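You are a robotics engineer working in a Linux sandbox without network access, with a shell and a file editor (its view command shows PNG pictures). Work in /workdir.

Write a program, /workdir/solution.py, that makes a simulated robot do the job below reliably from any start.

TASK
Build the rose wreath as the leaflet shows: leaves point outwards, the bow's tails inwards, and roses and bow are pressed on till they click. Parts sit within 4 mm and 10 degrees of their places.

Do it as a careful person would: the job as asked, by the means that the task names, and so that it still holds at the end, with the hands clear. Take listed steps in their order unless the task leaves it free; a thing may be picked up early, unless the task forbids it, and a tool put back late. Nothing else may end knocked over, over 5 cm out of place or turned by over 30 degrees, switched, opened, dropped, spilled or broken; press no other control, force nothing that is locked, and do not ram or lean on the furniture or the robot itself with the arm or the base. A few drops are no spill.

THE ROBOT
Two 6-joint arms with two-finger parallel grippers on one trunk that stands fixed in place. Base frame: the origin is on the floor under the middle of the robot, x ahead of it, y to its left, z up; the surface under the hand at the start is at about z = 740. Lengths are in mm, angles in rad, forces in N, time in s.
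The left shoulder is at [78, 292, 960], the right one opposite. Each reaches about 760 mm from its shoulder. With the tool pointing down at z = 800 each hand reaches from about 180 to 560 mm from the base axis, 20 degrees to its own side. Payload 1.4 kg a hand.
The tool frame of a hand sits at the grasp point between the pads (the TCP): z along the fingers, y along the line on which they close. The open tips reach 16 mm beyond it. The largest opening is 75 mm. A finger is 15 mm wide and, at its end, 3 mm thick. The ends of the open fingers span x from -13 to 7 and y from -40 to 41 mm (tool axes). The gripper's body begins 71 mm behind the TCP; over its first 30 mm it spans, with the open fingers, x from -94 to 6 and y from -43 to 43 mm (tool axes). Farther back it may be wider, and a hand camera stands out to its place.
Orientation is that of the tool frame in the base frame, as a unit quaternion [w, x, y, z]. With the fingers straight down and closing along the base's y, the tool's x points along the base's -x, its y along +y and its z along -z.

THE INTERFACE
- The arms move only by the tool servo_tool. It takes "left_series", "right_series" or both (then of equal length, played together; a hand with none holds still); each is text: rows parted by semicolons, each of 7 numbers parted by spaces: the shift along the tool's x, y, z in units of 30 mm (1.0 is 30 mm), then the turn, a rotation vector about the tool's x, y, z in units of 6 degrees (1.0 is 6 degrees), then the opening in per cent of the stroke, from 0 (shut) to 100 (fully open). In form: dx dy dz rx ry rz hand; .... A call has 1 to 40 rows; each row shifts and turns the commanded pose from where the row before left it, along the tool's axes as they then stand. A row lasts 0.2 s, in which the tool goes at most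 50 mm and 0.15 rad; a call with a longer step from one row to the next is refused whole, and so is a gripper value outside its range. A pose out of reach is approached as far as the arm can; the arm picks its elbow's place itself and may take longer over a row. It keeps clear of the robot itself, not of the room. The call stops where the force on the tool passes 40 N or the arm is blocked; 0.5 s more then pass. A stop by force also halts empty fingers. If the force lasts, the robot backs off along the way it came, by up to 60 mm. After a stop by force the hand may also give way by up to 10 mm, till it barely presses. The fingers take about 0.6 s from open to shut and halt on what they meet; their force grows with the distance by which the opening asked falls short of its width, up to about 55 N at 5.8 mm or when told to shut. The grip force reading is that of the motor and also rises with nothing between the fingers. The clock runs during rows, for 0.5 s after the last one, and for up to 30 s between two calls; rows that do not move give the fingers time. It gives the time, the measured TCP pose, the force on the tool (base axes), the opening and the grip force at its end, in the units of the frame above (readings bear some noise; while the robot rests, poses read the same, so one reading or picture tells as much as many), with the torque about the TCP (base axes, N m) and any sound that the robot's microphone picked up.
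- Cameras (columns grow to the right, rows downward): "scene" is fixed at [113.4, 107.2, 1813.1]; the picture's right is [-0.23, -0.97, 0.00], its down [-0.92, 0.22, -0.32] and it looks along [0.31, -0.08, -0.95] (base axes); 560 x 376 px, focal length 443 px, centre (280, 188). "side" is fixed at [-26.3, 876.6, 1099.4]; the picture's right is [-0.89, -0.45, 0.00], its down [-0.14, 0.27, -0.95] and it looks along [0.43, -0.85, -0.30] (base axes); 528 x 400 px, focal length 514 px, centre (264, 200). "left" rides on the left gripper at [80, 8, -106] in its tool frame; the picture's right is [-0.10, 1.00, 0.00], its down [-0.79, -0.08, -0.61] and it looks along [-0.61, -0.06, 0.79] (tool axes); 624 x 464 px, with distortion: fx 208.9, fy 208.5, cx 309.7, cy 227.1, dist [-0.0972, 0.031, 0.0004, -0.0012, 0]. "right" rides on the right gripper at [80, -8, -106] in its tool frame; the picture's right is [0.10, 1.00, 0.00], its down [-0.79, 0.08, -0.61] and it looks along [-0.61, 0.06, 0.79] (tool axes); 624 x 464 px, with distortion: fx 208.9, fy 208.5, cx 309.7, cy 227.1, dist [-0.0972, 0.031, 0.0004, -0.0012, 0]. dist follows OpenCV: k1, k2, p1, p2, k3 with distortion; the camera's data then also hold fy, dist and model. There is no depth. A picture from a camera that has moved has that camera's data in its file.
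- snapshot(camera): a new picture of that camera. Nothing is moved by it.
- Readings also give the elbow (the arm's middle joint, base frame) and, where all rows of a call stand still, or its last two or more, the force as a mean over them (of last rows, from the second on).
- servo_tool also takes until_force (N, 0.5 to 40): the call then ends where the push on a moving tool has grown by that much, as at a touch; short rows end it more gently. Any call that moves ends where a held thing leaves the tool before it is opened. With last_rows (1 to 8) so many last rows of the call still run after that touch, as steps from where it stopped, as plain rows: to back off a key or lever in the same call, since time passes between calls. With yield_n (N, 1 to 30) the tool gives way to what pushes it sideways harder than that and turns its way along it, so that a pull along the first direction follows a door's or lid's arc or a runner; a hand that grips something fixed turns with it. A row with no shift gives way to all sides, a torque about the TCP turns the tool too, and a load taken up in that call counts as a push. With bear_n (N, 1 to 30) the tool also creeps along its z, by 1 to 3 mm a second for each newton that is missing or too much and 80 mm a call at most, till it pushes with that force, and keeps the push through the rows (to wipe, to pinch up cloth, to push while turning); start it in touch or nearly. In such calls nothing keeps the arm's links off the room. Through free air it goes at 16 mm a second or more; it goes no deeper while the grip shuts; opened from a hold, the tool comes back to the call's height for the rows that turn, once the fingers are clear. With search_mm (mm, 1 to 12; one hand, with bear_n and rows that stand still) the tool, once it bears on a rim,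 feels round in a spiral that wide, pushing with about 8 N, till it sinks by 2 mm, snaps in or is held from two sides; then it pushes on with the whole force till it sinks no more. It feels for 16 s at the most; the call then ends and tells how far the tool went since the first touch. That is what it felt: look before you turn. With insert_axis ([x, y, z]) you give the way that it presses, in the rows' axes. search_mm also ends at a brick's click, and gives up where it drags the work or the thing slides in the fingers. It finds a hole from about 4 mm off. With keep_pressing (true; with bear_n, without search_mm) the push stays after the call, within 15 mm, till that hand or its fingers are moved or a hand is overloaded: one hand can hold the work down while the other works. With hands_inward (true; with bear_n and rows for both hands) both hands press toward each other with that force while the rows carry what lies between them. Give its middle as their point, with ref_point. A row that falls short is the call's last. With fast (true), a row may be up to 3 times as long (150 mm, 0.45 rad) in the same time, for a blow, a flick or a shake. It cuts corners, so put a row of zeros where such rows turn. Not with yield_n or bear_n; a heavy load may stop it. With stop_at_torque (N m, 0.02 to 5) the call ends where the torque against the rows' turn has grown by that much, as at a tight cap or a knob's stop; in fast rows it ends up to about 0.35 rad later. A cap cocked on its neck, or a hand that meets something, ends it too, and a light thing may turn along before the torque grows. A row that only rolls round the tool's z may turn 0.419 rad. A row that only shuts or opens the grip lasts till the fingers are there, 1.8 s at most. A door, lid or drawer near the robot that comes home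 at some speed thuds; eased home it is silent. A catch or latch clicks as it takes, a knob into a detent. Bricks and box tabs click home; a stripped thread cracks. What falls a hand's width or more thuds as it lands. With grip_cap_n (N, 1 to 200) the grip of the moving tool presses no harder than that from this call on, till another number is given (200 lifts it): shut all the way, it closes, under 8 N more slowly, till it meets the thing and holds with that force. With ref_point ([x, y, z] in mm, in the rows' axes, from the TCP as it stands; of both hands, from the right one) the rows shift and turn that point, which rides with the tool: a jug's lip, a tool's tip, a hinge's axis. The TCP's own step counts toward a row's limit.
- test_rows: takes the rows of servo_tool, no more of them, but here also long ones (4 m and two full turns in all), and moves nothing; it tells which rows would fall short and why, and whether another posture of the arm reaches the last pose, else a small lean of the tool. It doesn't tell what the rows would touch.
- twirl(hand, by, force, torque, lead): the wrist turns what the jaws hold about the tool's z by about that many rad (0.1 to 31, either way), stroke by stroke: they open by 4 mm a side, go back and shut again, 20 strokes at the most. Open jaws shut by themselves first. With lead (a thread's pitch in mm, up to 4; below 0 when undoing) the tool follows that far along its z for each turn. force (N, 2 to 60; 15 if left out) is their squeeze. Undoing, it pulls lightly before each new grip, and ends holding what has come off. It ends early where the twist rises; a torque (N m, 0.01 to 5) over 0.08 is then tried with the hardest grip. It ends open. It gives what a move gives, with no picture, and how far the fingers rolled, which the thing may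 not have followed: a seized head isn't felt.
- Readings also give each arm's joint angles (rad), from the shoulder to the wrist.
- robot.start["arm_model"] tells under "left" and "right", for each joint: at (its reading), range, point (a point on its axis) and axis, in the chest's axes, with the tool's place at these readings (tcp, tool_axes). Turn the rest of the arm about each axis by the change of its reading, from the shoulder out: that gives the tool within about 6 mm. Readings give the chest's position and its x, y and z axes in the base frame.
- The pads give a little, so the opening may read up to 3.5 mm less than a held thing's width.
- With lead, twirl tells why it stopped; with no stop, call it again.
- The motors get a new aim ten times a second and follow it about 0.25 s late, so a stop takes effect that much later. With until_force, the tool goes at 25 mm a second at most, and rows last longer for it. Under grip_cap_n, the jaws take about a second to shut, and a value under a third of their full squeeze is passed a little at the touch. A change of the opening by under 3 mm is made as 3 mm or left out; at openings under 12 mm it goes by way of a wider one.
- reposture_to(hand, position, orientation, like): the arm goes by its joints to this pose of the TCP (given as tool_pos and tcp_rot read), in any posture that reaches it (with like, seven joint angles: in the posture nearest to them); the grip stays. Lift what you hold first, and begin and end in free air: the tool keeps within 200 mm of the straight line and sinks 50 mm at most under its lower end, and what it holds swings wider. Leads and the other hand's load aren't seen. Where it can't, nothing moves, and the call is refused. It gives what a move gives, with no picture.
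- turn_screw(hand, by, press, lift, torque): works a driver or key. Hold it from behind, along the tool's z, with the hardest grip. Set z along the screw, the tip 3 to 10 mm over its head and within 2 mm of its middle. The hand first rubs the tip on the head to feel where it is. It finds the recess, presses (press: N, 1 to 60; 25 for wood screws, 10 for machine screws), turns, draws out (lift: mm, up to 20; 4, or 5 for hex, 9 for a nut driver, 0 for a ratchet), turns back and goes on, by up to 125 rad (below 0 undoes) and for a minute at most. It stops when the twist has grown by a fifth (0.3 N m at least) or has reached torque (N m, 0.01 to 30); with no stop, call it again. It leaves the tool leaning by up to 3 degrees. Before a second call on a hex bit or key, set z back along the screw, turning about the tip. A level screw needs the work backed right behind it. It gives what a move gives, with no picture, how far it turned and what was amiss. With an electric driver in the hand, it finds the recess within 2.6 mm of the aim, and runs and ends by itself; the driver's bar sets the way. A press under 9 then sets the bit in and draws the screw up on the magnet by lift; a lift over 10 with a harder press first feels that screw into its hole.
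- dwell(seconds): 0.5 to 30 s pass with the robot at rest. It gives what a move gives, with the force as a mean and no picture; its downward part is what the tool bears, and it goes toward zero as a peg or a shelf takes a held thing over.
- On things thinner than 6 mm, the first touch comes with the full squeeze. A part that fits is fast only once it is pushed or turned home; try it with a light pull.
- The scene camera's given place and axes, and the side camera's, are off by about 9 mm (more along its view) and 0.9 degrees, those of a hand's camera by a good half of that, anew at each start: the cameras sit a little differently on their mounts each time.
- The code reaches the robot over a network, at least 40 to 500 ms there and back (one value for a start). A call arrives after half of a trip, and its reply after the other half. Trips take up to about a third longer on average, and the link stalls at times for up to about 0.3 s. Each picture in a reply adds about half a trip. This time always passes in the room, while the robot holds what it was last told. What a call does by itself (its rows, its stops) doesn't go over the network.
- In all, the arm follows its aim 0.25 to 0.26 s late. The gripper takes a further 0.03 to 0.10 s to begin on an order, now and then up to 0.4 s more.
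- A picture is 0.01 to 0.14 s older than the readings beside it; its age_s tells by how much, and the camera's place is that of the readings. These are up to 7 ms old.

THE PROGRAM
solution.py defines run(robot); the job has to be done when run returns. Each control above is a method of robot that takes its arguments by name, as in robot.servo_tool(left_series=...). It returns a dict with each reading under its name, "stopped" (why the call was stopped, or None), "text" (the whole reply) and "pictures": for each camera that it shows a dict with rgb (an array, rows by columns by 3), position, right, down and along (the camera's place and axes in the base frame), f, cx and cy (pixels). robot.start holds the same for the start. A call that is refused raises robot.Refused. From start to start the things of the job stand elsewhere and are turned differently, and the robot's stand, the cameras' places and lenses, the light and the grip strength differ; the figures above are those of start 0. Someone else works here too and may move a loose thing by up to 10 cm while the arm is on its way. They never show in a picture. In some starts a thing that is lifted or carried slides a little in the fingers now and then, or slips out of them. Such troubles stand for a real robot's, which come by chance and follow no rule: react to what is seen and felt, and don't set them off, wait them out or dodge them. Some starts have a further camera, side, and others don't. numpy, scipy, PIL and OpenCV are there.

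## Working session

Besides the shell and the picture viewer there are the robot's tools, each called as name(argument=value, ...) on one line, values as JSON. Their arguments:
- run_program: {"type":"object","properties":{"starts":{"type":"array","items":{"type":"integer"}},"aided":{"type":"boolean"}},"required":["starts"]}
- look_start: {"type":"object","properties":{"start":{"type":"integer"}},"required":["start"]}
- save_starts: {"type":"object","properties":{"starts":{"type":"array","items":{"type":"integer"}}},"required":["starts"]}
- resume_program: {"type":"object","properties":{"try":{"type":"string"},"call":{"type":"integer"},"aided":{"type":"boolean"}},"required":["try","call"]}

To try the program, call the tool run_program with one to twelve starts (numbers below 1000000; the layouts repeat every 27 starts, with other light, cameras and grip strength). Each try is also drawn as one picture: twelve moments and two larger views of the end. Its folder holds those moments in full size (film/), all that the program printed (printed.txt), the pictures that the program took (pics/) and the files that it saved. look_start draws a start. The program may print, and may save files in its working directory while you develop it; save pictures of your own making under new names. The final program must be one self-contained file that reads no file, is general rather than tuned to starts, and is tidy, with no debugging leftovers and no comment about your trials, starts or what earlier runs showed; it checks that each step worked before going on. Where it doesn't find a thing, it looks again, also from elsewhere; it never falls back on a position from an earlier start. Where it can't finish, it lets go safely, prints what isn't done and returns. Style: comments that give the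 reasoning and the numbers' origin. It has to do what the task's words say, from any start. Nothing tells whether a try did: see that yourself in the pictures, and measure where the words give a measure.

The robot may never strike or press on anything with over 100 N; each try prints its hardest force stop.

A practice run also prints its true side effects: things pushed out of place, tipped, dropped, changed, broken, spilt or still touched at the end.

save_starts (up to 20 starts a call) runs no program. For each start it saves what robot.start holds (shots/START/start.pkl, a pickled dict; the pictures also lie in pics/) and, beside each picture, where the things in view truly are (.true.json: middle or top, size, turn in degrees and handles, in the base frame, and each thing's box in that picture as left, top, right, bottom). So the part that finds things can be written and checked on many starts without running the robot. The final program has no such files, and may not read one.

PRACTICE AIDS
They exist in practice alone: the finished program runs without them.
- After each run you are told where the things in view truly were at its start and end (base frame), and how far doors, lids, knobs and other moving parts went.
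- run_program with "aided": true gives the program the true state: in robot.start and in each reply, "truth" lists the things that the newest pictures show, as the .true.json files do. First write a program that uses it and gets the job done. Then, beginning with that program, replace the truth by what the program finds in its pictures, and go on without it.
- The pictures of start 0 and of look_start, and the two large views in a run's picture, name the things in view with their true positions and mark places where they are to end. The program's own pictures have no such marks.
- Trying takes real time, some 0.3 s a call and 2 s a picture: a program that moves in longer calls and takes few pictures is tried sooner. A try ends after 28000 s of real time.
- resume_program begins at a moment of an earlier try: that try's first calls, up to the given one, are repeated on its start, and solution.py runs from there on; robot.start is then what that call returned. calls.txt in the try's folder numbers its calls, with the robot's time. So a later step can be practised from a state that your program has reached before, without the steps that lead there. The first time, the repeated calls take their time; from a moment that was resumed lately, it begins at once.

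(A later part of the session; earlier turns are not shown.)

```bash
cd /workdir && cat src/b_arm.py
```

```text
# ---------------------------------------------------------------- the arms

class Trouble(Exception):
    """A step did not work; it is begun again from a fresh look."""


class Arm:
    """One arm: where its tool truly is, and how to bring it to a place in spite of the friction in its joints."""

    # A joint only starts once its command leads by enough to break its friction, so it rests within a band
    # round the command.  Half widths and middles (reading minus command), from slow to-and-fro steps.
    BAND = np.array([7.5, 23.0, 14.0, 11.0, 11.0, 10.0]) / 1000
    BIAS = np.array([0.0, 0.0, 4.0, 0.0, 0.0, 0.0]) / 1000
    STIFFNESS = np.array([80.0, 80, 80, 20, 10, 10])  # N m per rad, from the torques read while pressing
    STILL = np.array([0.7, 0.7, 1.0, 1.5, 2.0, 4.0]) / 1000  # smaller joint moves (0.3 mm at the tool) are left out
    # The errors of the readings, as usual value and spread: six numbers each for the joints' zeros, their backlash
    # and their sag per metre of lever, and for the seats of the shoulder and of the camera.
    USUAL = np.r_[np.zeros(6), -0.003, -0.002, -0.0005, -0.0005, -0.0013, -0.0008, np.zeros(18)]
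    SPREAD = np.r_[[0.04] * 6, [0.0007] * 6, 1e-6, 0.02, 0.05, 0.05, 0.02, 1e-6,
                   4, 3, 4, 0.006, 0.018, 0.006, 5, 5, 6, 0.007, 0.007, 0.007]

    def __init__(self, robot, side):
        self.robot, self.side, self.sign = robot, side, 1 if side == "left" else -1
        self.kin = Kinematics(robot.start["arm_model"][side], np.array(robot.start["chest position"]))
        self.shoulder = pose(None, [*self.kin.foot, self.kin.shoulder[1]])
        self.errors = self.USUAL.copy()
        self.slack = np.zeros(6)  # the side of its backlash on which each joint lies, -1 to 1
        self.opening = 100.0
        self.load = self.grasp = None  # the part in the fingers, and the grasp's number
        self.hold = self.anchor = None  # its pose in the tool frame: as last seen, and as it was last known from all sides
        self.dropped = self.clicked = False
        self.parking = pose(rot_z(0.9 * self.sign) @ TOOL_DOWN, [200, 520 * self.sign, 930])  # out of the scene camera's way
        self.q = None
        self.take(robot.start)
        self.command = self.read
        self.mount = inv(self.read) @ camera_pose(robot.start["pictures"][side])

    # ---- where it is

    def take(self, reply):
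        self.reply = reply
        w, x, y, z = reply[self.side + "_tcp_rot"]
        self.note(pose(Rotation.from_quat([x, y, z, w]).as_matrix(), reply[self.side + "_tool_pos"]))
        self.width = reply[self.side + "_width"]
        self.force = np.array(reply.get(self.side + "_mean force", reply[self.side + "_ft_force"]))  #DEV
        self.clicked |= bool(re.search("snap|click", str(reply.get("heard"))))

    def note(self, read):
        q = self.kin.inverse(read)
        if self.q is not None:
            self.slack = np.clip(self.slack + (q - self.q) / 0.004, -1, 1)
        self.read, self.q = read, q

    def seat(self):
        return self.shoulder @ small(self.errors[18:24]) @ inv(self.shoulder)

    def bends(self, q, slack):
        """What each of the joints' 18 errors is multiplied by."""
        return np.array([np.ones(6), slack, self.kin.jacobian(q)[2] / 1000])

    def bend(self, q, slack):
        return (self.bends(q, slack) * self.errors[:18].reshape(3, 6)).sum(0)

    @property
    def tool(self):
        return self.seat() @ self.kin.forward(self.q + self.bend(self.q, self.slack))

    @property
    def eye(self):
        """The camera in the tool frame."""
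        return self.mount @ small(self.errors[24:])

    def camera(self, q, slack):
        """The camera's true pose at these readings, and its move for a unit of each error."""
        bends, seat = self.bends(q, slack), self.seat()
        tool, points, axes = self.kin.chain(q + (bends * self.errors[:18].reshape(3, 6)).sum(0))
        T = seat @ tool @ self.eye
        joints = screws(axes @ seat[:3, :3].T, apply(seat, points), T[:3, 3])
        return T, np.hstack([*(joints * bends[:, None]), freedoms(self.shoulder, T[:3, 3]), freedoms(T, T[:3, 3])])

    def posture(self, T):
        """Readings at which the tool truly has this pose (or these poses), without the backlash."""
        q = self.kin.inverse(inv(self.seat()) @ T)
        return q - self.bend(np.reshape(q, (-1, 6))[-1], np.zeros(6))

    def room(self, T):
        return self.kin.margin(self.posture(T))

    # ---- moving

    def send(self, poses, lag=50.0):
        """Play commanded poses, cut into rows within the limits of 50 mm and 0.15 rad; the tool may stay behind by lag."""
        rows = [self.command]
        for T in poses:
            start = rows[-1]
            distance, angle = gap(start, T)
            count = int(max(distance / 48, angle / 0.145)) + 1
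            rows += [between(start, T, (i + 1) / count) for i in range(count)]
        for begin in range(1, len(rows), 40):
            series = []
            for T in rows[begin:begin + 40]:
                step = inv(self.command) @ T
                move = np.r_[step[:3, 3].round(1), rotvec(step[:3, :3]).round(3)]  # the robot keeps no finer steps
                series.append(" ".join(f"{x:.6f}" for x in [*move[:3] / 30, *move[3:] / (6 * DEG), self.opening]))
                self.command = self.command @ small(move)
            self.take(self.robot.servo_tool(**{self.side + "_series": "; ".join(series)}))
            if self.reply["stopped"]:
                self.stopped(rows[begin - 1:])
            if max(np.multiply(gap(self.read, self.command), [1, 300])) > lag:
                self.command = self.read
                raise Trouble("the %s arm fell short" % self.side)

    def stopped(self, rows):
        """After a stop the command is the measured pose, or lies on that row's line as far along as the tool got."""
        why, self.command = self.reply["stopped"], self.read
        told = re.search(r"row (\d+)", why)
        if told and "measured" not in why:
            start, end = rows[min(int(told[1]), len(rows) - 1) - 1:][:2]
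            way = unit(end[:3, 3] - start[:3, 3])
            self.command = shifted(start, way * ((self.read - start)[:3, 3] @ way))
        self.dropped |= "left the tool" in why
        raise Trouble(why)

    def follow(self, path, lead=1.0, rest=2, touching=False):
        """Run through postures, each joint's command leading by its friction band."""
        if not self.kin.reaches(path[-1]):
            raise Trouble("a place is out of the %s arm's reach" % self.side)
        before = self.q
        held = np.clip(self.kin.inverse(self.command) - self.q + self.BIAS, -0.7 * self.BAND, 0.7 * self.BAND)
        poses, way, run = [], np.zeros(6), np.zeros(6)
        for q in path:
            moves = np.abs(q - before) > self.STILL
            turned = moves & (np.sign(q - before) != way)
            way = np.where(moves, np.sign(q - before), way)
            run = np.where(turned, 0, run) + np.where(moves, np.abs(q - before), 0)
            before = np.where(moves, q, before)
            poses.append(self.kin.forward(before - self.BIAS + np.where(way == 0, held, lead * way * self.BAND)))
        self.send(poses + poses[-1:] * rest)
        # The command is not reported.  A joint that has run rests at the edge of its band, which shows it.
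        aim = self.kin.inverse(self.command)
        miss = self.q - self.BIAS + way * self.BAND - aim
        self.command = self.kin.forward(aim + np.where(run > 0.03, np.where(np.abs(miss) > 0.015, 0.7, 0.25) * miss, 0) * (not touching))

    def go(self, T, within=None, step=40.0, touching=False):
        """Move along a straight line; with a tolerance, stop a little short and then settle."""
        if within is None or not self.near(T, 4):
            path = self.posture(line(self.tool, T, step))
            self.follow(path - self.errors[6:12] * np.sign(path[-1] - self.q), 1.0 if within is None else 0.85, touching=touching)
        if within is not None:
            self.settle(T, within)

    def near(self, T, within):
        distance, angle = gap(self.tool, T)
        return max(distance, 70 * angle) < within

    def settle(self, T, within):
        """Nudge each joint's command till the tool is near enough; a joint that must turn back first crosses its band."""
        goal, moved = self.posture(T), np.ones(6, bool)
        for _ in range(10):
            if self.near(T, within) or not self.kin.reaches(goal):
                break
            miss = goal - self.q - self.errors[6:12] * self.slack
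            if _ > 5: say("      settle", (miss * 1000).round(), ((self.kin.inverse(self.command) - self.q + self.BIAS) * 1000).round(), self.force)  #DEV
            lead = self.kin.inverse(self.command) - self.q + self.BIAS
            way, before = np.sign(miss), self.q
            pushed = np.maximum(way * lead + np.abs(miss) * 0.8 + np.where(moved, 0, 0.12 * self.BAND), 0.6 * self.BAND + 0.6 * np.abs(miss))
            wanted = np.abs(miss) > self.STILL * within * 1.2
            lead = np.where(wanted, way * np.minimum(pushed, 1.7 * self.BAND + np.abs(miss)), np.clip(lead, -0.7 * self.BAND, 0.7 * self.BAND))
            aim = self.kin.forward(self.q - self.BIAS + lead)
            self.send([between(self.command, aim, 0.7)] + [aim] * 3)
            moved = ~wanted | (way * (self.q - before) > 0.3 * np.abs(miss))

    def swing(self, T):
        """Move with all joints turning evenly, which never leaves their ranges."""
        goal = self.posture(T)
        count = int(np.abs((goal - self.q) * [1, 1, 1, 0.8, 0.6, 0.6]).max() / 0.07) + 1
        self.follow(np.linspace(self.q, goal, count + 1)[1:])

    def grip(self, width):
        self.opening = np.clip(width / 0.75, 0, 100)
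        self.send([self.command] * 5, np.inf)

    def strain(self, point, force):
        """How far each joint's command has to lie past its place for the hand to push on a point with a force."""
        read, joints, axes = self.kin.chain(self.q)
        return force @ screws(axes, joints, apply(read @ inv(self.tool), point))[:3] / 1000 / self.STIFFNESS

    def press(self, point, forces):
        """Push a point of the held part straight down, harder and harder, till it clicks; strained so, the wrist does not tilt."""
        rest, strain = self.q, self.strain(point, -UP)
        for force in forces:
            if not self.clicked:
                self.send([self.kin.forward(rest + force * strain)] * 5, np.inf)
                say('      press', force, self.force.round(1), ((self.q - rest) * 1000).round(), self.reply.get("heard"))  #DEV
        self.send([self.kin.forward(rest)] * 4)
```

```bash
cd /workdir && cat src/g_grasps.py
```

```text
# ---------------------------------------------------------------- grasps

APPROACH = 38.0  # the straight run along the fingers before a grasp and after a release


def grips(kind):
    """Pairs of faces that the fingers can close on: middle, direction, width, cost, and whether the part can be fitted so."""
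    across = [rot_z(angle)[:, 0] for angle in np.arange(0, 180, 15) * DEG]
    if kind in ROSES:
        return [([0, 0, 20], [1, 0, 0], 44, 0, True), ([0, 0, 4], [1, 0, 0], 26, 0.8, False)]
    if kind == "leaf":
        return [([24, 0, 17.3], [0, 1, 0], 37.2, 0, True), ([0, 0, 0], [0, 1, 0], 6.9, 1.5, False), ([0, 0, -4], [1, 0, 0], 3, 2, False)] + \
               [([25, 12 * side, 18], unit(np.array([-0.25, -0.2 * side, 1])), 3, 2, False) for side in (-1, 1)]
    if kind == "bow":
        return [([0, 0, 20], [1, 0, 0], 19, 0.2, True), ([0, 0, 18], [0, 1, 0], 62.6, 0, True)] + \
               [([0, 0, 4], way, 26, 1.5, False) for way in across[::2]]
    return [([*polar(RING_MID, angle), 9.5], rot_z(angle * DEG)[:, 0], 34.6, abs(angle) / 30, True) for angle in (0, -15, 15, -29, 29)] + \
           [([*polar(RING_MID, angle), 18.5], way, 5.7, 2.5, False) for angle in PEGS[kind] for way in across]


class Grasps:
    """All the ways to hold one kind of part, as tool poses in the part's frame."""

    DEPTHS = {5: 0.0, 8: 0.05, 11: 0.25, 13: 0.6}  # the tool's z at the contact, and the cost of so little overlap
    # For a part that is hard to reach, a grasp may be askew, or to one side so that one finger passes it closely.
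    # The part then lines up as the fingers close.  The numbers are a turn in degrees and a shift along the tool's y.
    SKEWS = [(0 * UP, 0)] + [(rot_y(way) @ [angle, 0, 0], 0) for angle in (12, 24) for way in np.arange(0, 360, 60) * DEG] + \
            [(np.array([angle, 0, 0]), aside) for angle in (-24, -12, 0, 12, 24) for aside in (-4, 4)]

    def __init__(self, kind):
        self.points = thin(SHAPES[kind].surface, 2.5 if kind != "leaf" else 1.5).astype(np.float32)
        # A rose is the same at every turn about its axis.
        self.turns = np.array([pose(rot_z(angle * DEG)) for angle in range(0, 360, 15 if kind in ROSES else 360)])
        rounds = np.array([rot_y(angle) @ rot_z(flip) for angle in np.arange(0, 360, 7.5) * DEG for flip in (0, np.pi)])
        columns = []
        for grip, (middle, way, width, cost, fits) in enumerate(grips(kind)):
            frame = Rotation.align_vectors([way], [[0, 1, 0]])[0].as_matrix()
            for depth, shallow in self.DEPTHS.items():
                straight = stack(frame @ rounds, middle) @ pose(None, [0, 0, -depth])
                for skew, aside in self.SKEWS[:1 if cost > 2 else 13 if kind in ROSES else None]:
                    angle = np.linalg.norm(skew)
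                    turns = frame @ rounds @ rot(skew * DEG) if aside else frame @ rot(skew * DEG) @ rounds
                    tools = stack(turns, middle) @ pose(None, [0, aside, -depth])
                    numbers = width, cost + shallow + angle / 6 + 0.3 * abs(aside), fits and angle < 15, grip, aside
                    columns.append((tools.astype(np.float32), straight.astype(np.float32), *(np.full(len(rounds), x) for x in numbers)))
        self.tools, self.held, self.widths, self.costs, self.fits, self.grip, self.aside = (np.concatenate(column) for column in zip(*columns))
        # From above, a rose's petals hide its socket from the hand's camera, and so its tilt.
        self.blind = (kind in ROSES) * 0.7 * ramp(unit(spread_out(self.held, np.array([[80, 0, -106]]))[:, 0])[:, 2], 0.75, 0.95)
        self.needs, self.skewed = np.full(len(self.tools), -1.0), (self.tools != self.held).any((1, 2))

    def spans(self, tools, beside):
        """How far the part reaches towards either finger; endless if it meets the body."""
        local = (self.points - tools[:, None, :3, 3]) @ tools[:, :3, :3]
        x, y, z = np.moveaxis(local, -1, 0)
        between_fingers = (z < 16 + beside) & (x < 7 + beside) & (x > finger_back(z) - beside)
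        return np.where(z.min(1) < -55, np.inf, [np.where(between_fingers, side * y, -75).max(1) for side in (-1, 1)])

    def opening(self, chosen):
        """The opening that each grasp needs; endless where the fingers would close on something else, or slip over an edge."""
        unknown = np.unique(chosen[self.needs[chosen] < 0])
        for some in np.array_split(unknown, len(unknown) // 200 + 1):
            wide = 2 * self.spans(self.tools[some], 3.0).max(0)
            sound = (2 * self.spans(self.held[some], 0.5).max(0) < self.widths[some] + 4) & (wide < 67)
            sound &= ~self.skewed[some] | (self.spans(self.tools[some], -2.0).sum(0) > 0.88 * self.widths[some] - 2.5)
            self.needs[some] = np.where(sound, np.minimum(wide + 14 - 2 * np.abs(self.aside[some]), 75), np.inf)
        return self.needs[chosen]


grasps_of = functools.lru_cache(Grasps)


def leaning(arm, point, angles):
    """Turns of a tool at a point, from how far it points outwards and sideways and how it is rolled."""
    out, side, roll = angles.T
    azimuth = np.arctan2(*(point[:2] - arm.kin.foot)[::-1])
    return (Rotation.from_euler("ZYX", np.c_[azimuth + 0 * out, -out, side]) * Rotation.from_rotvec(np.outer(roll, UP))).as_matrix() @ TOOL_DOWN


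def effort(arm, T, width, least):
    """What it costs an arm to work at each tool pose; endless if a joint has less room than the least."""
    costs = np.full(len(T), np.inf)
    likely = np.flatnonzero((T[:, 2, 2] < -0.5) & (T[:, 2, 3] + 16 * T[:, 2, 2] - np.abs(T[:, 2, 1]) * (width / 2 + 3) > TABLE - 3))
    if len(likely):
        room = np.minimum(arm.room(T[likely]), arm.room(T[likely] @ pose(None, [0, 0, -APPROACH])))
        # The joints' jitter grows as the arm nears a stop or stretches out.
        costs[likely] = np.where(room > least, 5 * np.maximum(0.2 - room, 0) + 15 * np.maximum(0.06 - room, 0) + 2 * (1 + T[likely, 2, 2]), np.inf)
    return costs


def hindrance(T, opening, width, heights, give):
    """What the things around add to that, when the hand comes in along its fingers and shuts them; give is taken off the margins."""
    back = [T @ pose(None, [0, 0, -APPROACH * share]) for share in (0.3, 0.65, 1)]
    good = np.isfinite(opening)
    for poses, widths in ((T, opening), (T, width), *((poses, opening) for poses in back)):
        good[good] = heights.free(poses[good], widths[good], -give, -1.5 * give)
    roomy = good.copy()
    roomy[good] = heights.free(T[good], opening[good], 4, 1.5) & heights.free(back[0][good], opening[good], 4, 3)
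    return np.where(good, 0.8 * ~roomy, np.inf)


def takes(arm, grasps, P, chosen, tools, heights, least=-0.04, extra=None, give=0.0):
    """For each pose of a part and each chosen grasp: the least cost over the part's turns, and the tool pose that has it.

    Where an extra cost for each pair is given, only the cheapest pair of all is sure to be worked out."""
    T = (P[:, None, None] @ grasps.turns @ tools[:, None]).astype(np.float32)
    shape, T = T.shape[:3], T.reshape(-1, 4, 4)
    numbers = np.broadcast_to(chosen[:, None], shape).ravel()
    bounds = effort(arm, T, grasps.widths[numbers], least) + (0 if extra is None else np.repeat(extra.ravel(), shape[2]))
    order, costs = np.argsort(bounds)[:np.isfinite(bounds).sum()], np.full(len(T), np.inf)
    for begin in range(0, len(order), 500):
        some = order[begin:begin + 500]
        if extra is not None and costs.min() <= bounds[some[0]]:
            break
        # A part never lies in the fingers quite as planned, which is what the margins were for.
        costs[some] = bounds[some] + hindrance(T[some], grasps.opening(numbers[some]), grasps.widths[numbers[some]], heights, give + 2 * bool(arm.load))
    best = costs.reshape(shape).argmin(2) + shape[2] * np.arange(shape[0] * shape[1]).reshape(shape[:2])
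    return costs[best], T[best].astype(float)


def varied(tools, costs, count):
    """The cheapest of each bunch of grasps that point alike."""
    order, cell = np.argsort(costs)[:np.isfinite(costs).sum()], 0.15
    while len(order) > count:
        features = np.c_[tools[order, :3, 2] / cell, tools[order, :3, 0] / 1.2, tools[order, :3, 3] / (150 * cell)]
        order, cell = order[np.sort(np.unique(features.round(), axis=0, return_index=True)[1])], cell * 1.3
        if cell > 1:
            break
    return order[:count]


class Planner:
    """Works out the next move for one loose part: to a seat, or to a spot from which it can be brought there."""

    DETOUR = 3.0  # the cost of putting a part down and taking it up again

    def __init__(self, arms, part, seats, direct, heights, reserved, spots):
        """seats holds, for each way to fit the part, the poses that it goes through; direct tells whether it is due.

        reserved is heights with the wreath's place filled, and spots are places to put it down, each with a cost."""
        self.arms, self.part, self.seats, self.direct = arms, part, seats, direct
        self.heights, self.reserved, self.spots, self.grasps = heights, reserved, spots, grasps_of(part.kind)

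    def seating(self, arm, chosen, tools):
        give = 1.5 * (self.part.setbacks >= 1)  # a seat between other parts may leave little room
        costs, T = takes(arm, self.grasps, np.concatenate(self.seats), chosen, tools, self.heights, 0.03 if arm.load else 0.12, give=give)
        costs, T = (each.reshape(self.seats.shape[:2] + each.shape[1:]) for each in (costs, T))
        return np.where(self.grasps.fits[chosen], costs.mean(1) + self.grasps.blind[chosen], np.inf), T[:, -1]

    def onward(self, P):
        """What it will cost to go on from each pose."""
        grasps, best = self.grasps, np.full(len(P), np.inf)
        plain = np.flatnonzero(grasps.fits & (grasps.costs < 0.55))
        for arm in self.arms:
            rest = self.seating(arm, plain, grasps.held[plain])[0].min(0) + grasps.costs[plain]
            some = varied(grasps.tools[plain], rest, 20)
            if len(some):
                costs, _ = takes(arm, grasps, P, plain[some], grasps.tools[plain[some]], self.heights, 0.05)
                best = np.minimum(best, (costs + rest[some]).min(1))
        # Where one more detour is needed, nearer and more upright is better.
        distance = np.linalg.norm(P[:, :2, 3] - self.seats[:, -1, :2, 3].mean(0), axis=1)
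        return np.minimum(best, 1.5 * self.DETOUR + distance / 100 + 2 * (1 - P[:, 2, 2]))

    def releases(self):
        """Poses in which the part may be let go, and what each costs; it may lean, as long as it falls the right way."""
        kind, poses, costs = self.part.kind, [], []
        # A part that lies the wrong way up may have to be turned in two goes.
        tilts = RESTS[kind][:1] + [tilt for tilt in RESTS[kind] if self.part.T[2, 2] < 0.7 and 45 < np.hypot(*tilt) < 90]
        for tilt in tilts:
            rest, yaws = rot(np.r_[tilt, 0] * DEG), np.arange(0, 360, 30 if any(tilt) or kind not in ROSES else 360) * DEG
            R = np.tile([rot_z(yaw) for yaw in yaws], (len(self.spots), 1, 1))
            spots = np.repeat(self.spots, len(yaws), 0)
            P = resting(self.part.shape, R @ rest, spots[:, :2], self.heights)
            under = self.reserved.under(spread_out(P, self.part.shape.sparse), 8)
            flat = (np.ptp(under, axis=1) < 1) & (under[:, 0] < BOARD_TOP + 1)
            R, spots, onward = R[flat], spots[flat], self.onward(P[flat]) + spots[flat, 2]
            leans = np.vstack([0 * UP, circle(18, 0, 4)])
            if kind == "leaf" and len(tilts) > 1 and tilt == tilts[0]:  # it only topples over its tips from 68 degrees on
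                leans = np.vstack([leans, circle(34, 0, 8), [0, 50, 0]])
            for lean in leans * DEG:
                poses.append(resting(self.part.shape, R @ rot(lean) @ rest, spots[:, :2], self.heights))
                costs.append(self.DETOUR + onward + 4 * np.linalg.norm(lean))
        return pose(None, 1.5 * UP) @ np.concatenate(poses), np.concatenate(costs)

    def deliver(self, arm, chosen, tools, spent):
        """The cheapest end for any of some grasps: the cost, the grasp's place in the list, the tool's pose and the seat's number."""
        best = (np.inf, None, None, None)
        if self.direct:
            costs, T = self.seating(arm, chosen, tools)
            seat, i = np.unravel_index((costs + spent).argmin(), costs.shape)
            best = (costs[seat, i] + spent[i], i, T[seat, i], seat)
        if best[0] > spent.min() + self.DETOUR + 0.5 and len(self.releases[1]):
            some = varied(tools, spent, 36)
            costs, T = takes(arm, self.grasps, self.releases[0], chosen[some], tools[some], self.heights, 0, self.releases[1][:, None] + spent[some])
            spot, i = np.unravel_index(costs.argmin(), costs.shape)
            best = min(best, (costs[spot, i], some[i], T[spot, i], None), key=lambda each: each[0])
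        return best

    def plan(self):
        """The cost of the whole move, the arm, the grasp and the tool's pose at the part; awkward grasps are only tried in need."""
        grasps, best = self.grasps, (np.inf, None, None, None)
        fixed = slotted(self.part.shape, self.part.T)
        for low, high in ((0, 0.7), (0.7, 2.4), (2.4, 9)):
            if best[0] < low + self.DETOUR + 1:
                break
            chosen, options = np.flatnonzero((grasps.costs >= low) & (grasps.costs < high) & ~(grasps.skewed & fixed)), []
            for arm in self.arms:
                (costs,), (T,) = takes(arm, grasps, self.part.T[None], chosen, grasps.tools[chosen], self.heights)
                spent = costs + grasps.costs[chosen] + 1.5 * np.array([(arm.side, grasps.grip[i]) in self.part.failed for i in chosen])
                good = varied(grasps.tools[chosen], spent, 250)
                options += [(spent[good].min(), arm, chosen[good], spent[good], T[good])] if len(good) else []
            for least, arm, numbers, spent, T in sorted(options, key=lambda option: option[0]):
                if least < best[0]:
                    cost, i, _, _ = self.deliver(arm, numbers, grasps.held[numbers], spent)
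                    best = (cost, arm, numbers[i], T[i]) if cost < best[0] else best
        return best

    # ---- pushing

    def outlooks(self, moves):
        """What it will cost to take the part up after each move along the table, in which it may turn and stay behind."""
        part, grasps, heights = self.part, self.grasps, self.heights
        R = np.array([rot_z(heading_of(part.T) + turn) @ rot(np.r_[RESTS[part.kind][0], 0] * DEG) for turn in (-0.5, 0, 0.5)])
        ends = part.middle + moves[:, None] * np.array([[0.65], [1], [0.65]])
        P = resting(part.shape, np.tile(R, (len(moves), 1, 1)), ends.reshape(-1, 3)[:, :2], heights)
        # Where no plain grasp will do, it is the better the less the arm has to stretch.
        costs = 3 + np.maximum(np.min([np.linalg.norm(ends.reshape(-1, 3)[:, :2] - arm.kin.foot, axis=1) for arm in self.arms], 0) - 450, 0) / 20
        uneven = np.ptp(heights.under(spread_out(P, part.shape.sparse)), axis=1) > 1
        plain = np.flatnonzero((grasps.costs < 0.55) & (grasps.tools[:, :3, 2] @ R[1, 2] < -0.5))
        plain = plain[varied(grasps.tools[plain], grasps.costs[plain], 40)] if part.kind in ARCS else plain
        for arm in self.arms:
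            costs = np.minimum(costs, takes(arm, grasps, P, plain, grasps.tools[plain], heights, 0.05)[0].min(1) + 1.5 * uneven)
        costs = costs.reshape(-1, 3).mean(1)
        # It must not run into anything higher than what it rests on, nor come nearer to the table's edge than it is or than 50 mm.
        points = apply(part.T, part.shape.sparse)
        level = np.maximum(heights.under(points, 4), np.quantile(heights.under(points), 0.8))
        swept = points + moves[:, None, None] * np.array([0.4, 0.8, 1.2])[:, None, None]
        edge = Heights(0 * heights.top, heights.table).room(np.vstack([part.middle, part.middle + moves]), 0)
        return np.where(edge[1:] > min(edge[0], 50), costs + 40 * (heights.under(swept, 2) > level + 2).mean((1, 2)), np.inf)

    def strokes(self, whole):
        """Ways to push the part: where the fingertips start, their move, and the cost."""
        part, heights = self.part, self.heights
        alone, runs = Heights().including([(part.shape, part.T)]), np.arange(0, 33, 4)
        moves = np.vstack([circle(length, 0, 18) for length in (32, 55)])
        spots = part.middle + at_height(grid(*[np.arange(-100, 101, 5)] * 2), 0)
        for move, outlook in zip(moves, self.outlooks(moves)):
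            # The tips keep just above whatever else they pass over; what counts is how much of the part stands higher than that.
            ahead = spots[:, None] + runs[:, None] * unit(move)
            low = np.maximum(whole.under(spots, 10), heights.under(np.hstack([ahead, ahead + move]), 10).max(1)) + 2
            overlaps = alone.under(ahead, 2) - low[:, None]
            run, aside = runs[(overlaps > 2).argmax(1)], np.abs(np.cross(spots - part.middle, unit(move))[:, 2])
            costs = np.where(overlaps.max(1) > 2, outlook + 2 * ramp(overlaps.max(1), 9, 2) + aside / part.shape.size + run / 40, np.inf)
            for i in np.argsort(costs)[:min(24, np.isfinite(costs).sum())]:
                yield *spots[i, :2], low[i], *(move + run[i] * unit(move)), costs[i]

    def push(self):
        """The best push with shut fingers, for a part that is hard to take: its cost, the arm, the tool's first pose and its move."""
        whole, best = self.heights.including([(self.part.shape, self.part.T)]), (np.inf, None, None, None)
        strokes = np.reshape(list(self.strokes(whole)), (-1, 7))
        for arm in self.arms:
            R = leaning(arm, self.part.middle, grid(np.linspace(-0.2, 1.03, 8), [-0.4, 0, 0.4], np.arange(-1.6, 1.7, 0.8)))
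            # The lowest corner of the fingers' end is to be at the tips' height.
            T = stack(R, strokes[:, None, :3] - 16 * R[:, :, 2] + np.outer(np.abs(R[:, 2, :2]) @ [7, 3], UP)).reshape(-1, 4, 4)
            moves, costs = np.repeat(strokes[:, 3:6], len(R), 0), np.repeat(strokes[:, 6], len(R)) + effort(arm, T, 0, -0.02)
            for some in np.array_split(np.argsort(costs), len(costs) // 500 + 1):
                if not len(some) or costs[some[0]] >= best[0]:
                    break
                totals = costs[some] + hindrance(T[some], np.zeros(len(some)), np.zeros(len(some)), whole, 0)
                for share in (0.35, 0.7, 1):
                    later = stack(np.eye(3), share * moves[some]) @ T[some]
                    totals[~self.heights.free(later, 0) | (arm.room(later) < -0.02)] = np.inf
                if totals.min() < best[0]:
                    best = totals.min(), arm, T[some[totals.argmin()]], moves[some[totals.argmin()]]
        return best
```

```bash
cd /workdir && cat src/k_build.py
```

```text
# ---------------------------------------------------------------- the job

def is_there(guess):
    """Whether a picture bears a guess out, by its edges or else its colours, or shows too little of it to tell."""
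    return guess.share > 0.35 or guess.shown.sum() < 40 or cover(guess.shape, guess.views, guess.pivot, 0)(guess.T[None])[0] > 0.6


class Builder:
    """Always works on the leaflet's first unfinished step, one move at a time, from what is known just then."""

    def __init__(self, robot):
        self.bench = Bench(robot)
        self.wreath = Wreath(self.bench)
        self.part = self.origin = None  # the part last handled, and the tool's pose where it was picked up
        self.obstacle = None  # a part that keeps the fingers from another one
        self.mishaps = 0  # with the part that is now in the fingers
        self.step = None  # the leaflet's step that is to be checked once it is done

    def loose_parts(self):
        return [part for part in self.bench.parts if not part.seat]

    def in_the_way(self, part):
        radius = WREATH_RADIUS if self.wreath.arcs else PLACE_RADIUS
        return part is self.obstacle or distances(part, self.wreath.frame[None, :2, 3])[0] < radius and part.setbacks < 4

    # ---- planning

    def ways(self, part):
        """All the ways to fit a part: the seat, a leaf's low side, and the poses to go through."""
        seats = [seat for seat in self.wreath.seats if seat.kind == part.kind and not seat.part]
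        step = next(seats for seats in self.wreath.steps.values() if any(seat.kind == part.kind and not seat.part for seat in seats))
        places = [(seat, self.wreath.place(seat)) for seat in seats if seat in step]
        if part.kind == "looped":  # any heading will do at which the loop lies on the table
            turned = np.array([places[0][1] @ pose(rot_z(angle * DEG)) for angle in range(0, 360, 15)])
            return [(seats[0], 0, [T]) for T in turned[self.bench.ground.clears(turned, part.shape.sparse, 14, -1)]]
        if part.kind == "leaf":
            tab = pose(None, [0, 0, -TAB])
            return [(seat, side, [T @ pose(leaf_tilt(side)) @ inv(tab), T]) for seat, T in places for side in (-1, 1)]
        return [(seat, 0, [T]) for seat, T in places]

    def planner(self, part, direct):
        bench, middle = self.bench, self.wreath.frame[:3, 3]
        heights, boards = bench.heights(part), bench.calibration.boards
        reserved = Heights(heights.top.copy(), heights.table)
        reserved.top[reserved.within(middle, PLACE_RADIUS + 6)] = TABLE + 50
        # Parts are put down on, between or just behind the boards, where nothing else is kept.
        places = grid(boards[:, 0].mean() + np.arange(-130, 231, 12), np.arange(boards[1, 1] - 110, boards[0, 1] + 110, 12))
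        room = np.maximum(reserved.room(places, TABLE), reserved.room(places, BOARD_TOP))
        size = np.ptp(part.shape.sparse[:, :2], axis=0).max() / 2
        costs = np.where(room > min(size + 4, 40), ramp(room, size + 35, size) + np.linalg.norm(places - middle[:2], axis=1) / 400, np.inf)
        if part is self.obstacle:
            costs[np.linalg.norm(places - part.middle[:2], axis=1) < 100] = np.inf
        spots = []
        while len(spots) < 14 and np.isfinite(costs.min()):
            spots.append([*places[costs.argmin()], costs.min()])
            costs[np.linalg.norm(places - spots[-1][:2], axis=1) < 65] = np.inf
        ways = self.ways(part)
        return ways, Planner(bench.arms, part, np.array([way[2] for way in ways]), direct, heights, reserved, np.reshape(spots, (-1, 3)))

    # ---- taking and leaving

    def approach(self, arm, part, T):
        """Bring the tool to a pose at a part.  A last picture on the way in corrects both poses; gives it and the tool's."""
        bench = self.bench
        bench.travel(arm, T @ pose(None, [0, 0, -APPROACH]))
        view = bench.snap(arm)
        guess = Guess(part.shape, part.T, loose(1.5, 0.015), [view.behind(bench.around(part.middle, part))])
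        fit([guess], ROUGH)
        say("    before", twist(part.T, guess.T, part.middle)[:3], guess.met.round(), guess.shown.round(), "%.2f" % cover(part.shape, guess.views, part.middle, 0)(guess.T[None])[0])  #DEV
        mark(guess.views, "before", (part.kind, guess.T))  #DEV
        if not is_there(guess):
            raise Trouble("the %s has been moved" % NAMES[part.kind])
        T, part.T = guess.T @ inv(part.T) @ T, guess.T
        arm.go(T @ pose(None, [0, 0, -APPROACH / 2]), 2.5, step=10)
        arm.go(T, 1.5, step=6)
        return view, T

    def push(self, part, arm, T, move):
        arm.opening = 0
        part.pushes += 1
        _, T = self.approach(arm, part, T)
        arm.go(shifted(T, move), step=3, touching=True)
        part.T = shifted(part.T, move - 15 * unit(move))
        arm.go(arm.tool @ pose(None, [0, 0, -APPROACH]), step=8)

    def pick(self, arm, part, grasp, T):
        bench, grasps = self.bench, grasps_of(part.kind)
        arm.opening = grasps.needs[grasp] / 0.75
        view, T = self.approach(arm, part, T)
        self.origin, lay = T, part.T
        miss = (inv(arm.tool) @ T)[:3, 3] * [1, 0, 1]  # the closing fingers take out the rest
        arm.grip(0)
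        say("    width", arm.width, grasps.widths[grasp], (inv(T) @ arm.tool)[:3, 3], miss)  #DEV
        arm.hold = arm.anchor = shifted(inv(grasps.held[grasp].astype(float)), miss)
        arm.load, arm.grasp, self.mishaps = part, grasp, 0
        if abs(arm.width + 1 - grasps.widths[grasp]) < 5:  # the pads give a little
            if not slotted(part.shape, part.T) or self.draw_out(arm, view):
                arm.go(bench.raised(arm, arm.tool, T[2, 3] + 30), step=8)
                held = held_pose(arm, [bench.snap(arm)])
                if is_there(held):
                    arm.hold = arm.anchor = inv(arm.tool) @ held.T
                    return
                arm.go(shifted(T, UP), step=6)
        part.failed.add((arm.side, grasps.grip[grasp]))
        self.release(arm)
        part.T = lay
        raise Trouble("the %s was not gripped well" % NAMES[part.kind])

    def draw_out(self, arm, before):
        """Draw a leaf out of a slot.  It leans there as far as it can, so it is set upright first: jammed, it would lift the board."""
        leaf, boards = arm.tool @ arm.hold, self.bench.calibration.boards
        board = lying(boards[np.linalg.norm(boards[:, :2] - leaf[:2, 3], axis=1).argmin()])

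        def in_place(view):
            guess = Guess(BOARD, board, loose(0.7, 0.003), [view.behind(self.bench.things())], trust=on_top)
            fit([guess], (2, 2))
            return guess.share

        for lean in (0, 0), (0, -2.5), (2.5, 0), (-2.5, 0), (0, 2.5):
            R = rot_z(heading_of(leaf)) @ rot(np.r_[lean, 0] * DEG)
            upright = pose(R, apply(leaf, -TAB / 2 * UP) + R @ (TAB / 2 * UP)) @ inv(arm.hold)
            arm.go(upright, step=2, touching=True)
            arm.go(shifted(upright, (TAB + 3) * UP), step=2, touching=True)
            shares = in_place(before), in_place(self.bench.snap(arm))
            say("    drawn out", shares)  #DEV
            if shares[1] > 0.65 * shares[0] - 0.1:
                return True
            arm.go(upright, step=2, touching=True)
        return False

    def release(self, arm):
        part = arm.load
        part.T = arm.tool @ arm.hold
        arm.grip(max(grasps_of(part.kind).needs[arm.grasp], arm.width + 10))
        arm.load = None
        arm.go(arm.tool @ pose(None, [0, 0, -APPROACH]), step=8)

    def put_down(self, arm, T):
        self.bench.travel(arm, self.bench.raised(arm, T, T[2, 3] + 20))
        arm.go(shifted(T, 5 * UP), 2.5, step=8)
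        arm.go(T, step=3, touching=True)
        self.release(arm)

    def fetch(self, kind, seats):
        """Choose a part, one that is in the way if there is any, look at it closely and pick it up."""
        wreath, parts = self.wreath, self.loose_parts()
        parts = [part for part in parts if part.kind != kind and self.in_the_way(part)] or [part for part in parts if part.kind == kind]
        if not parts:
            self.part = None
            self.bench.hunt()
            if any(part.kind == kind for part in self.loose_parts()):
                return
            raise Trouble("no %s is found" % NAMES[kind])
        # The farthest part goes first, while there are the most seats to choose from.
        part = self.part = min(parts, key=lambda part: (part is not self.obstacle, part.setbacks // 2, part is not self.part, not self.in_the_way(part),
                                                        -np.linalg.norm(part.middle - wreath.frame[:3, 3])))
        say("FETCH", part.kind, part.middle, "tilt %.0f" % (tilt_of(part.T) / DEG))  #DEV
        near = [seat for seat in seats if seat.kind == part.kind and kind in ("plain", "leaf")
                and np.linalg.norm(apply(wreath.place(seat), part.shape.middle) - part.middle) < 40]
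        self.bench.inspect(part, [wreath.place(seat) for seat in near])
        for seat in near:  # after a mishap it may be in its place all the same
            if wreath.holds(seat, part.T):
                return wreath.fill(seat, part)
        planner = self.planner(part, part.kind == kind)[1]
        cost, arm, grasp, T = planner.plan()
        # A leaf easily slips from an awkward grasp, so it is rather pushed to where it can be taken well.
        awkward = arm is None or grasps_of(part.kind).costs[grasp] >= (2 if part.kind == "leaf" else 4)
        if awkward and not slotted(part.shape, part.T) and part.pushes < (2 if arm else 3 + part.setbacks):
            outlook, *push = planner.push()
            say("  push %.1f" % outlook, "instead of %.1f" % cost, *([push[0].side, apply(push[1], [0, 0, 16]), push[2], push[1][:3, 2]] if push[0] else []))  #DEV
            if outlook < (8 if arm else np.inf):
                return self.push(part, *push)
        if arm is None:
            near = [each for each in self.loose_parts() if each is not part and distances(each, part.middle[None, :2])[0] < 110]
            self.obstacle = min(near, key=lambda each: distances(each, part.middle[None, :2])[0] + 30 * each.setbacks, default=None)
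            raise Trouble("no grasp for the %s" % NAMES[part.kind])
        say("  plan %.1f" % cost, arm.side, "grip", grasps_of(part.kind).grip[grasp], "cost %.1f" % grasps_of(part.kind).costs[grasp], "lean %.0f" % (180 - tilt_of(T) / DEG), "room %.2f" % arm.room(T), "at", part.middle)  #DEV
        self.pick(arm, part, grasp, T)

    def bring(self, arm, kind):
        """Fit the held part if it is due and can be fitted as it is held; else put it down where it can be taken better."""
        part, wreath = arm.load, self.wreath
        ways, planner = self.planner(part, part.kind == kind and self.mishaps < 2)
        cost, _, T, number = planner.deliver(arm, np.array([arm.grasp]), inv(arm.hold)[None], np.zeros(1))
        say("  BRING %.1f" % cost, "seat", None if number is None else (ways[number][0].quarter, ways[number][1]), *([] if T is None else [T[:3, 3], "lean %.0f" % (180 - tilt_of(T) / DEG), "room %.2f" % arm.room(T)]))  #DEV
        if not np.isfinite(cost) or self.mishaps > 3:
            self.put_down(arm, shifted(self.origin, UP))
            raise Trouble("no place for the %s" % NAMES[part.kind])
        self.obstacle = None
        if number is None:
            part.setbacks += 0.5
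            return self.put_down(arm, T)
        seat, side, _ = ways[number]
        fitting = Fitting(wreath, arm, seat)
        if kind == "looped":
            wreath.site = T @ arm.hold
            self.put_down(arm, T)
            self.bench.inspect(part)
        else:
            part.failed.add((arm.side, grasps_of(kind).grip[arm.grasp]))  # only matters if it has to be taken again
            if kind == "plain":
                fitting.join_arc()
            elif kind == "leaf":
                fitting.plant_leaf(side)
            else:
                fitting.press_on(T @ arm.hold)
            self.release(arm)
            part.T = wreath.measure(fitting.views(), part, part.T, loose(2, 0.06), ROUGH)[0].T
        clicked = kind not in ARCS + ("leaf",)
        if not wreath.holds(seat, part.T) and not clicked:
            raise Trouble("the %s does not sit in its place" % NAMES[kind])
        wreath.fill(seat, part)

    # ---- the whole

    def review(self):
        """Look the wreath over; a part that is out of its place is taken again, unless it has clicked on or carries others."""
        wreath, self.step = self.wreath, None
        for quarter, arc in wreath.arcs.items():
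            views = self.bench.close_views(arc.middle)
            for seat in wreath.seats:
                if seat.quarter == quarter and seat.part and seat.kind != "looped":
                    guess, _ = wreath.measure(views, seat.part, seat.part.T, loose(2, 0.06), ROUGH)
                    if guess.best_share < 0.35 or not wreath.holds(seat, guess.T):
                        print("In doubt: the %s on quarter %d." % (NAMES[seat.kind], quarter))
                        if seat.kind in ("plain", "leaf") and not any(part.host is seat.part for part in self.bench.parts):
                            self.part = seat.part
                            wreath.empty(seat)

    def recover(self):
        """Open a hand that has lost its part; that part is looked for below it."""
        for arm in self.bench.arms:
            if arm.dropped and arm.load:
                part, T = arm.load, arm.tool @ arm.hold
                part.T = resting(part.shape, T[None, :3, :3], apply(T, part.shape.middle)[None, :2], self.bench.ground)[0]
                arm.load = None
                arm.grip(min(grasps_of(part.kind).needs[arm.grasp], 75))
                self.bench.inspect(part)
            arm.dropped = False

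    def advance(self):
        """Make one move; tells whether there is more to do."""
        wreath = self.wreath
        self.recover()
        if self.step and self.step not in wreath.undone():
            self.review()
        if not wreath.undone():
            return False
        seats = [seat for seat in wreath.steps[wreath.undone()[0]] if not seat.part]
        holding = [arm for arm in self.bench.arms if arm.load]
        if holding:
            self.step = wreath.undone()[0] if wreath.arcs else None
            self.bring(holding[0], seats[0].kind)
        else:
            if not wreath.arcs:
                wreath.choose_site()
            self.fetch(seats[0].kind, seats)
        return True

    def survey(self):
        self.bench.recount(self.bench.calibrate())
        for _ in range(2):
            if self.bench.missing():
                self.bench.hunt()

    def build(self):
        setbacks = 0
        while setbacks < 40 and not (self.part and self.part.setbacks > 10):
            checkpoint(self)  #DEV
            try:
                if not self.advance():
                    return
            except Trouble as trouble:
                print("Setback:", trouble)
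                say("SETBACK", trouble)  #DEV
                setbacks, self.mishaps = setbacks + (1 if self.part else 10), self.mishaps + 1
                if self.part:
                    self.part.setbacks += 1

    def finish(self):
        """Let go of any part where it came from, and take both hands away."""
        for arm in self.bench.arms:
            with contextlib.suppress(Trouble):
                if arm.load:
                    self.put_down(arm, shifted(self.origin, UP))
        for arm in self.bench.arms:
            with contextlib.suppress(Trouble):
                self.bench.park(arm)
        print("Not done: " + ", ".join(self.wreath.undone()) + "." if self.wreath.undone() else "The wreath is built.")


def run(robot):
    builder = Builder(robot)
    try:
        builder.survey()
        builder.build()
    except (Trouble, robot.Refused) as trouble:
        print("Stopped:", trouble)
    builder.finish()
```

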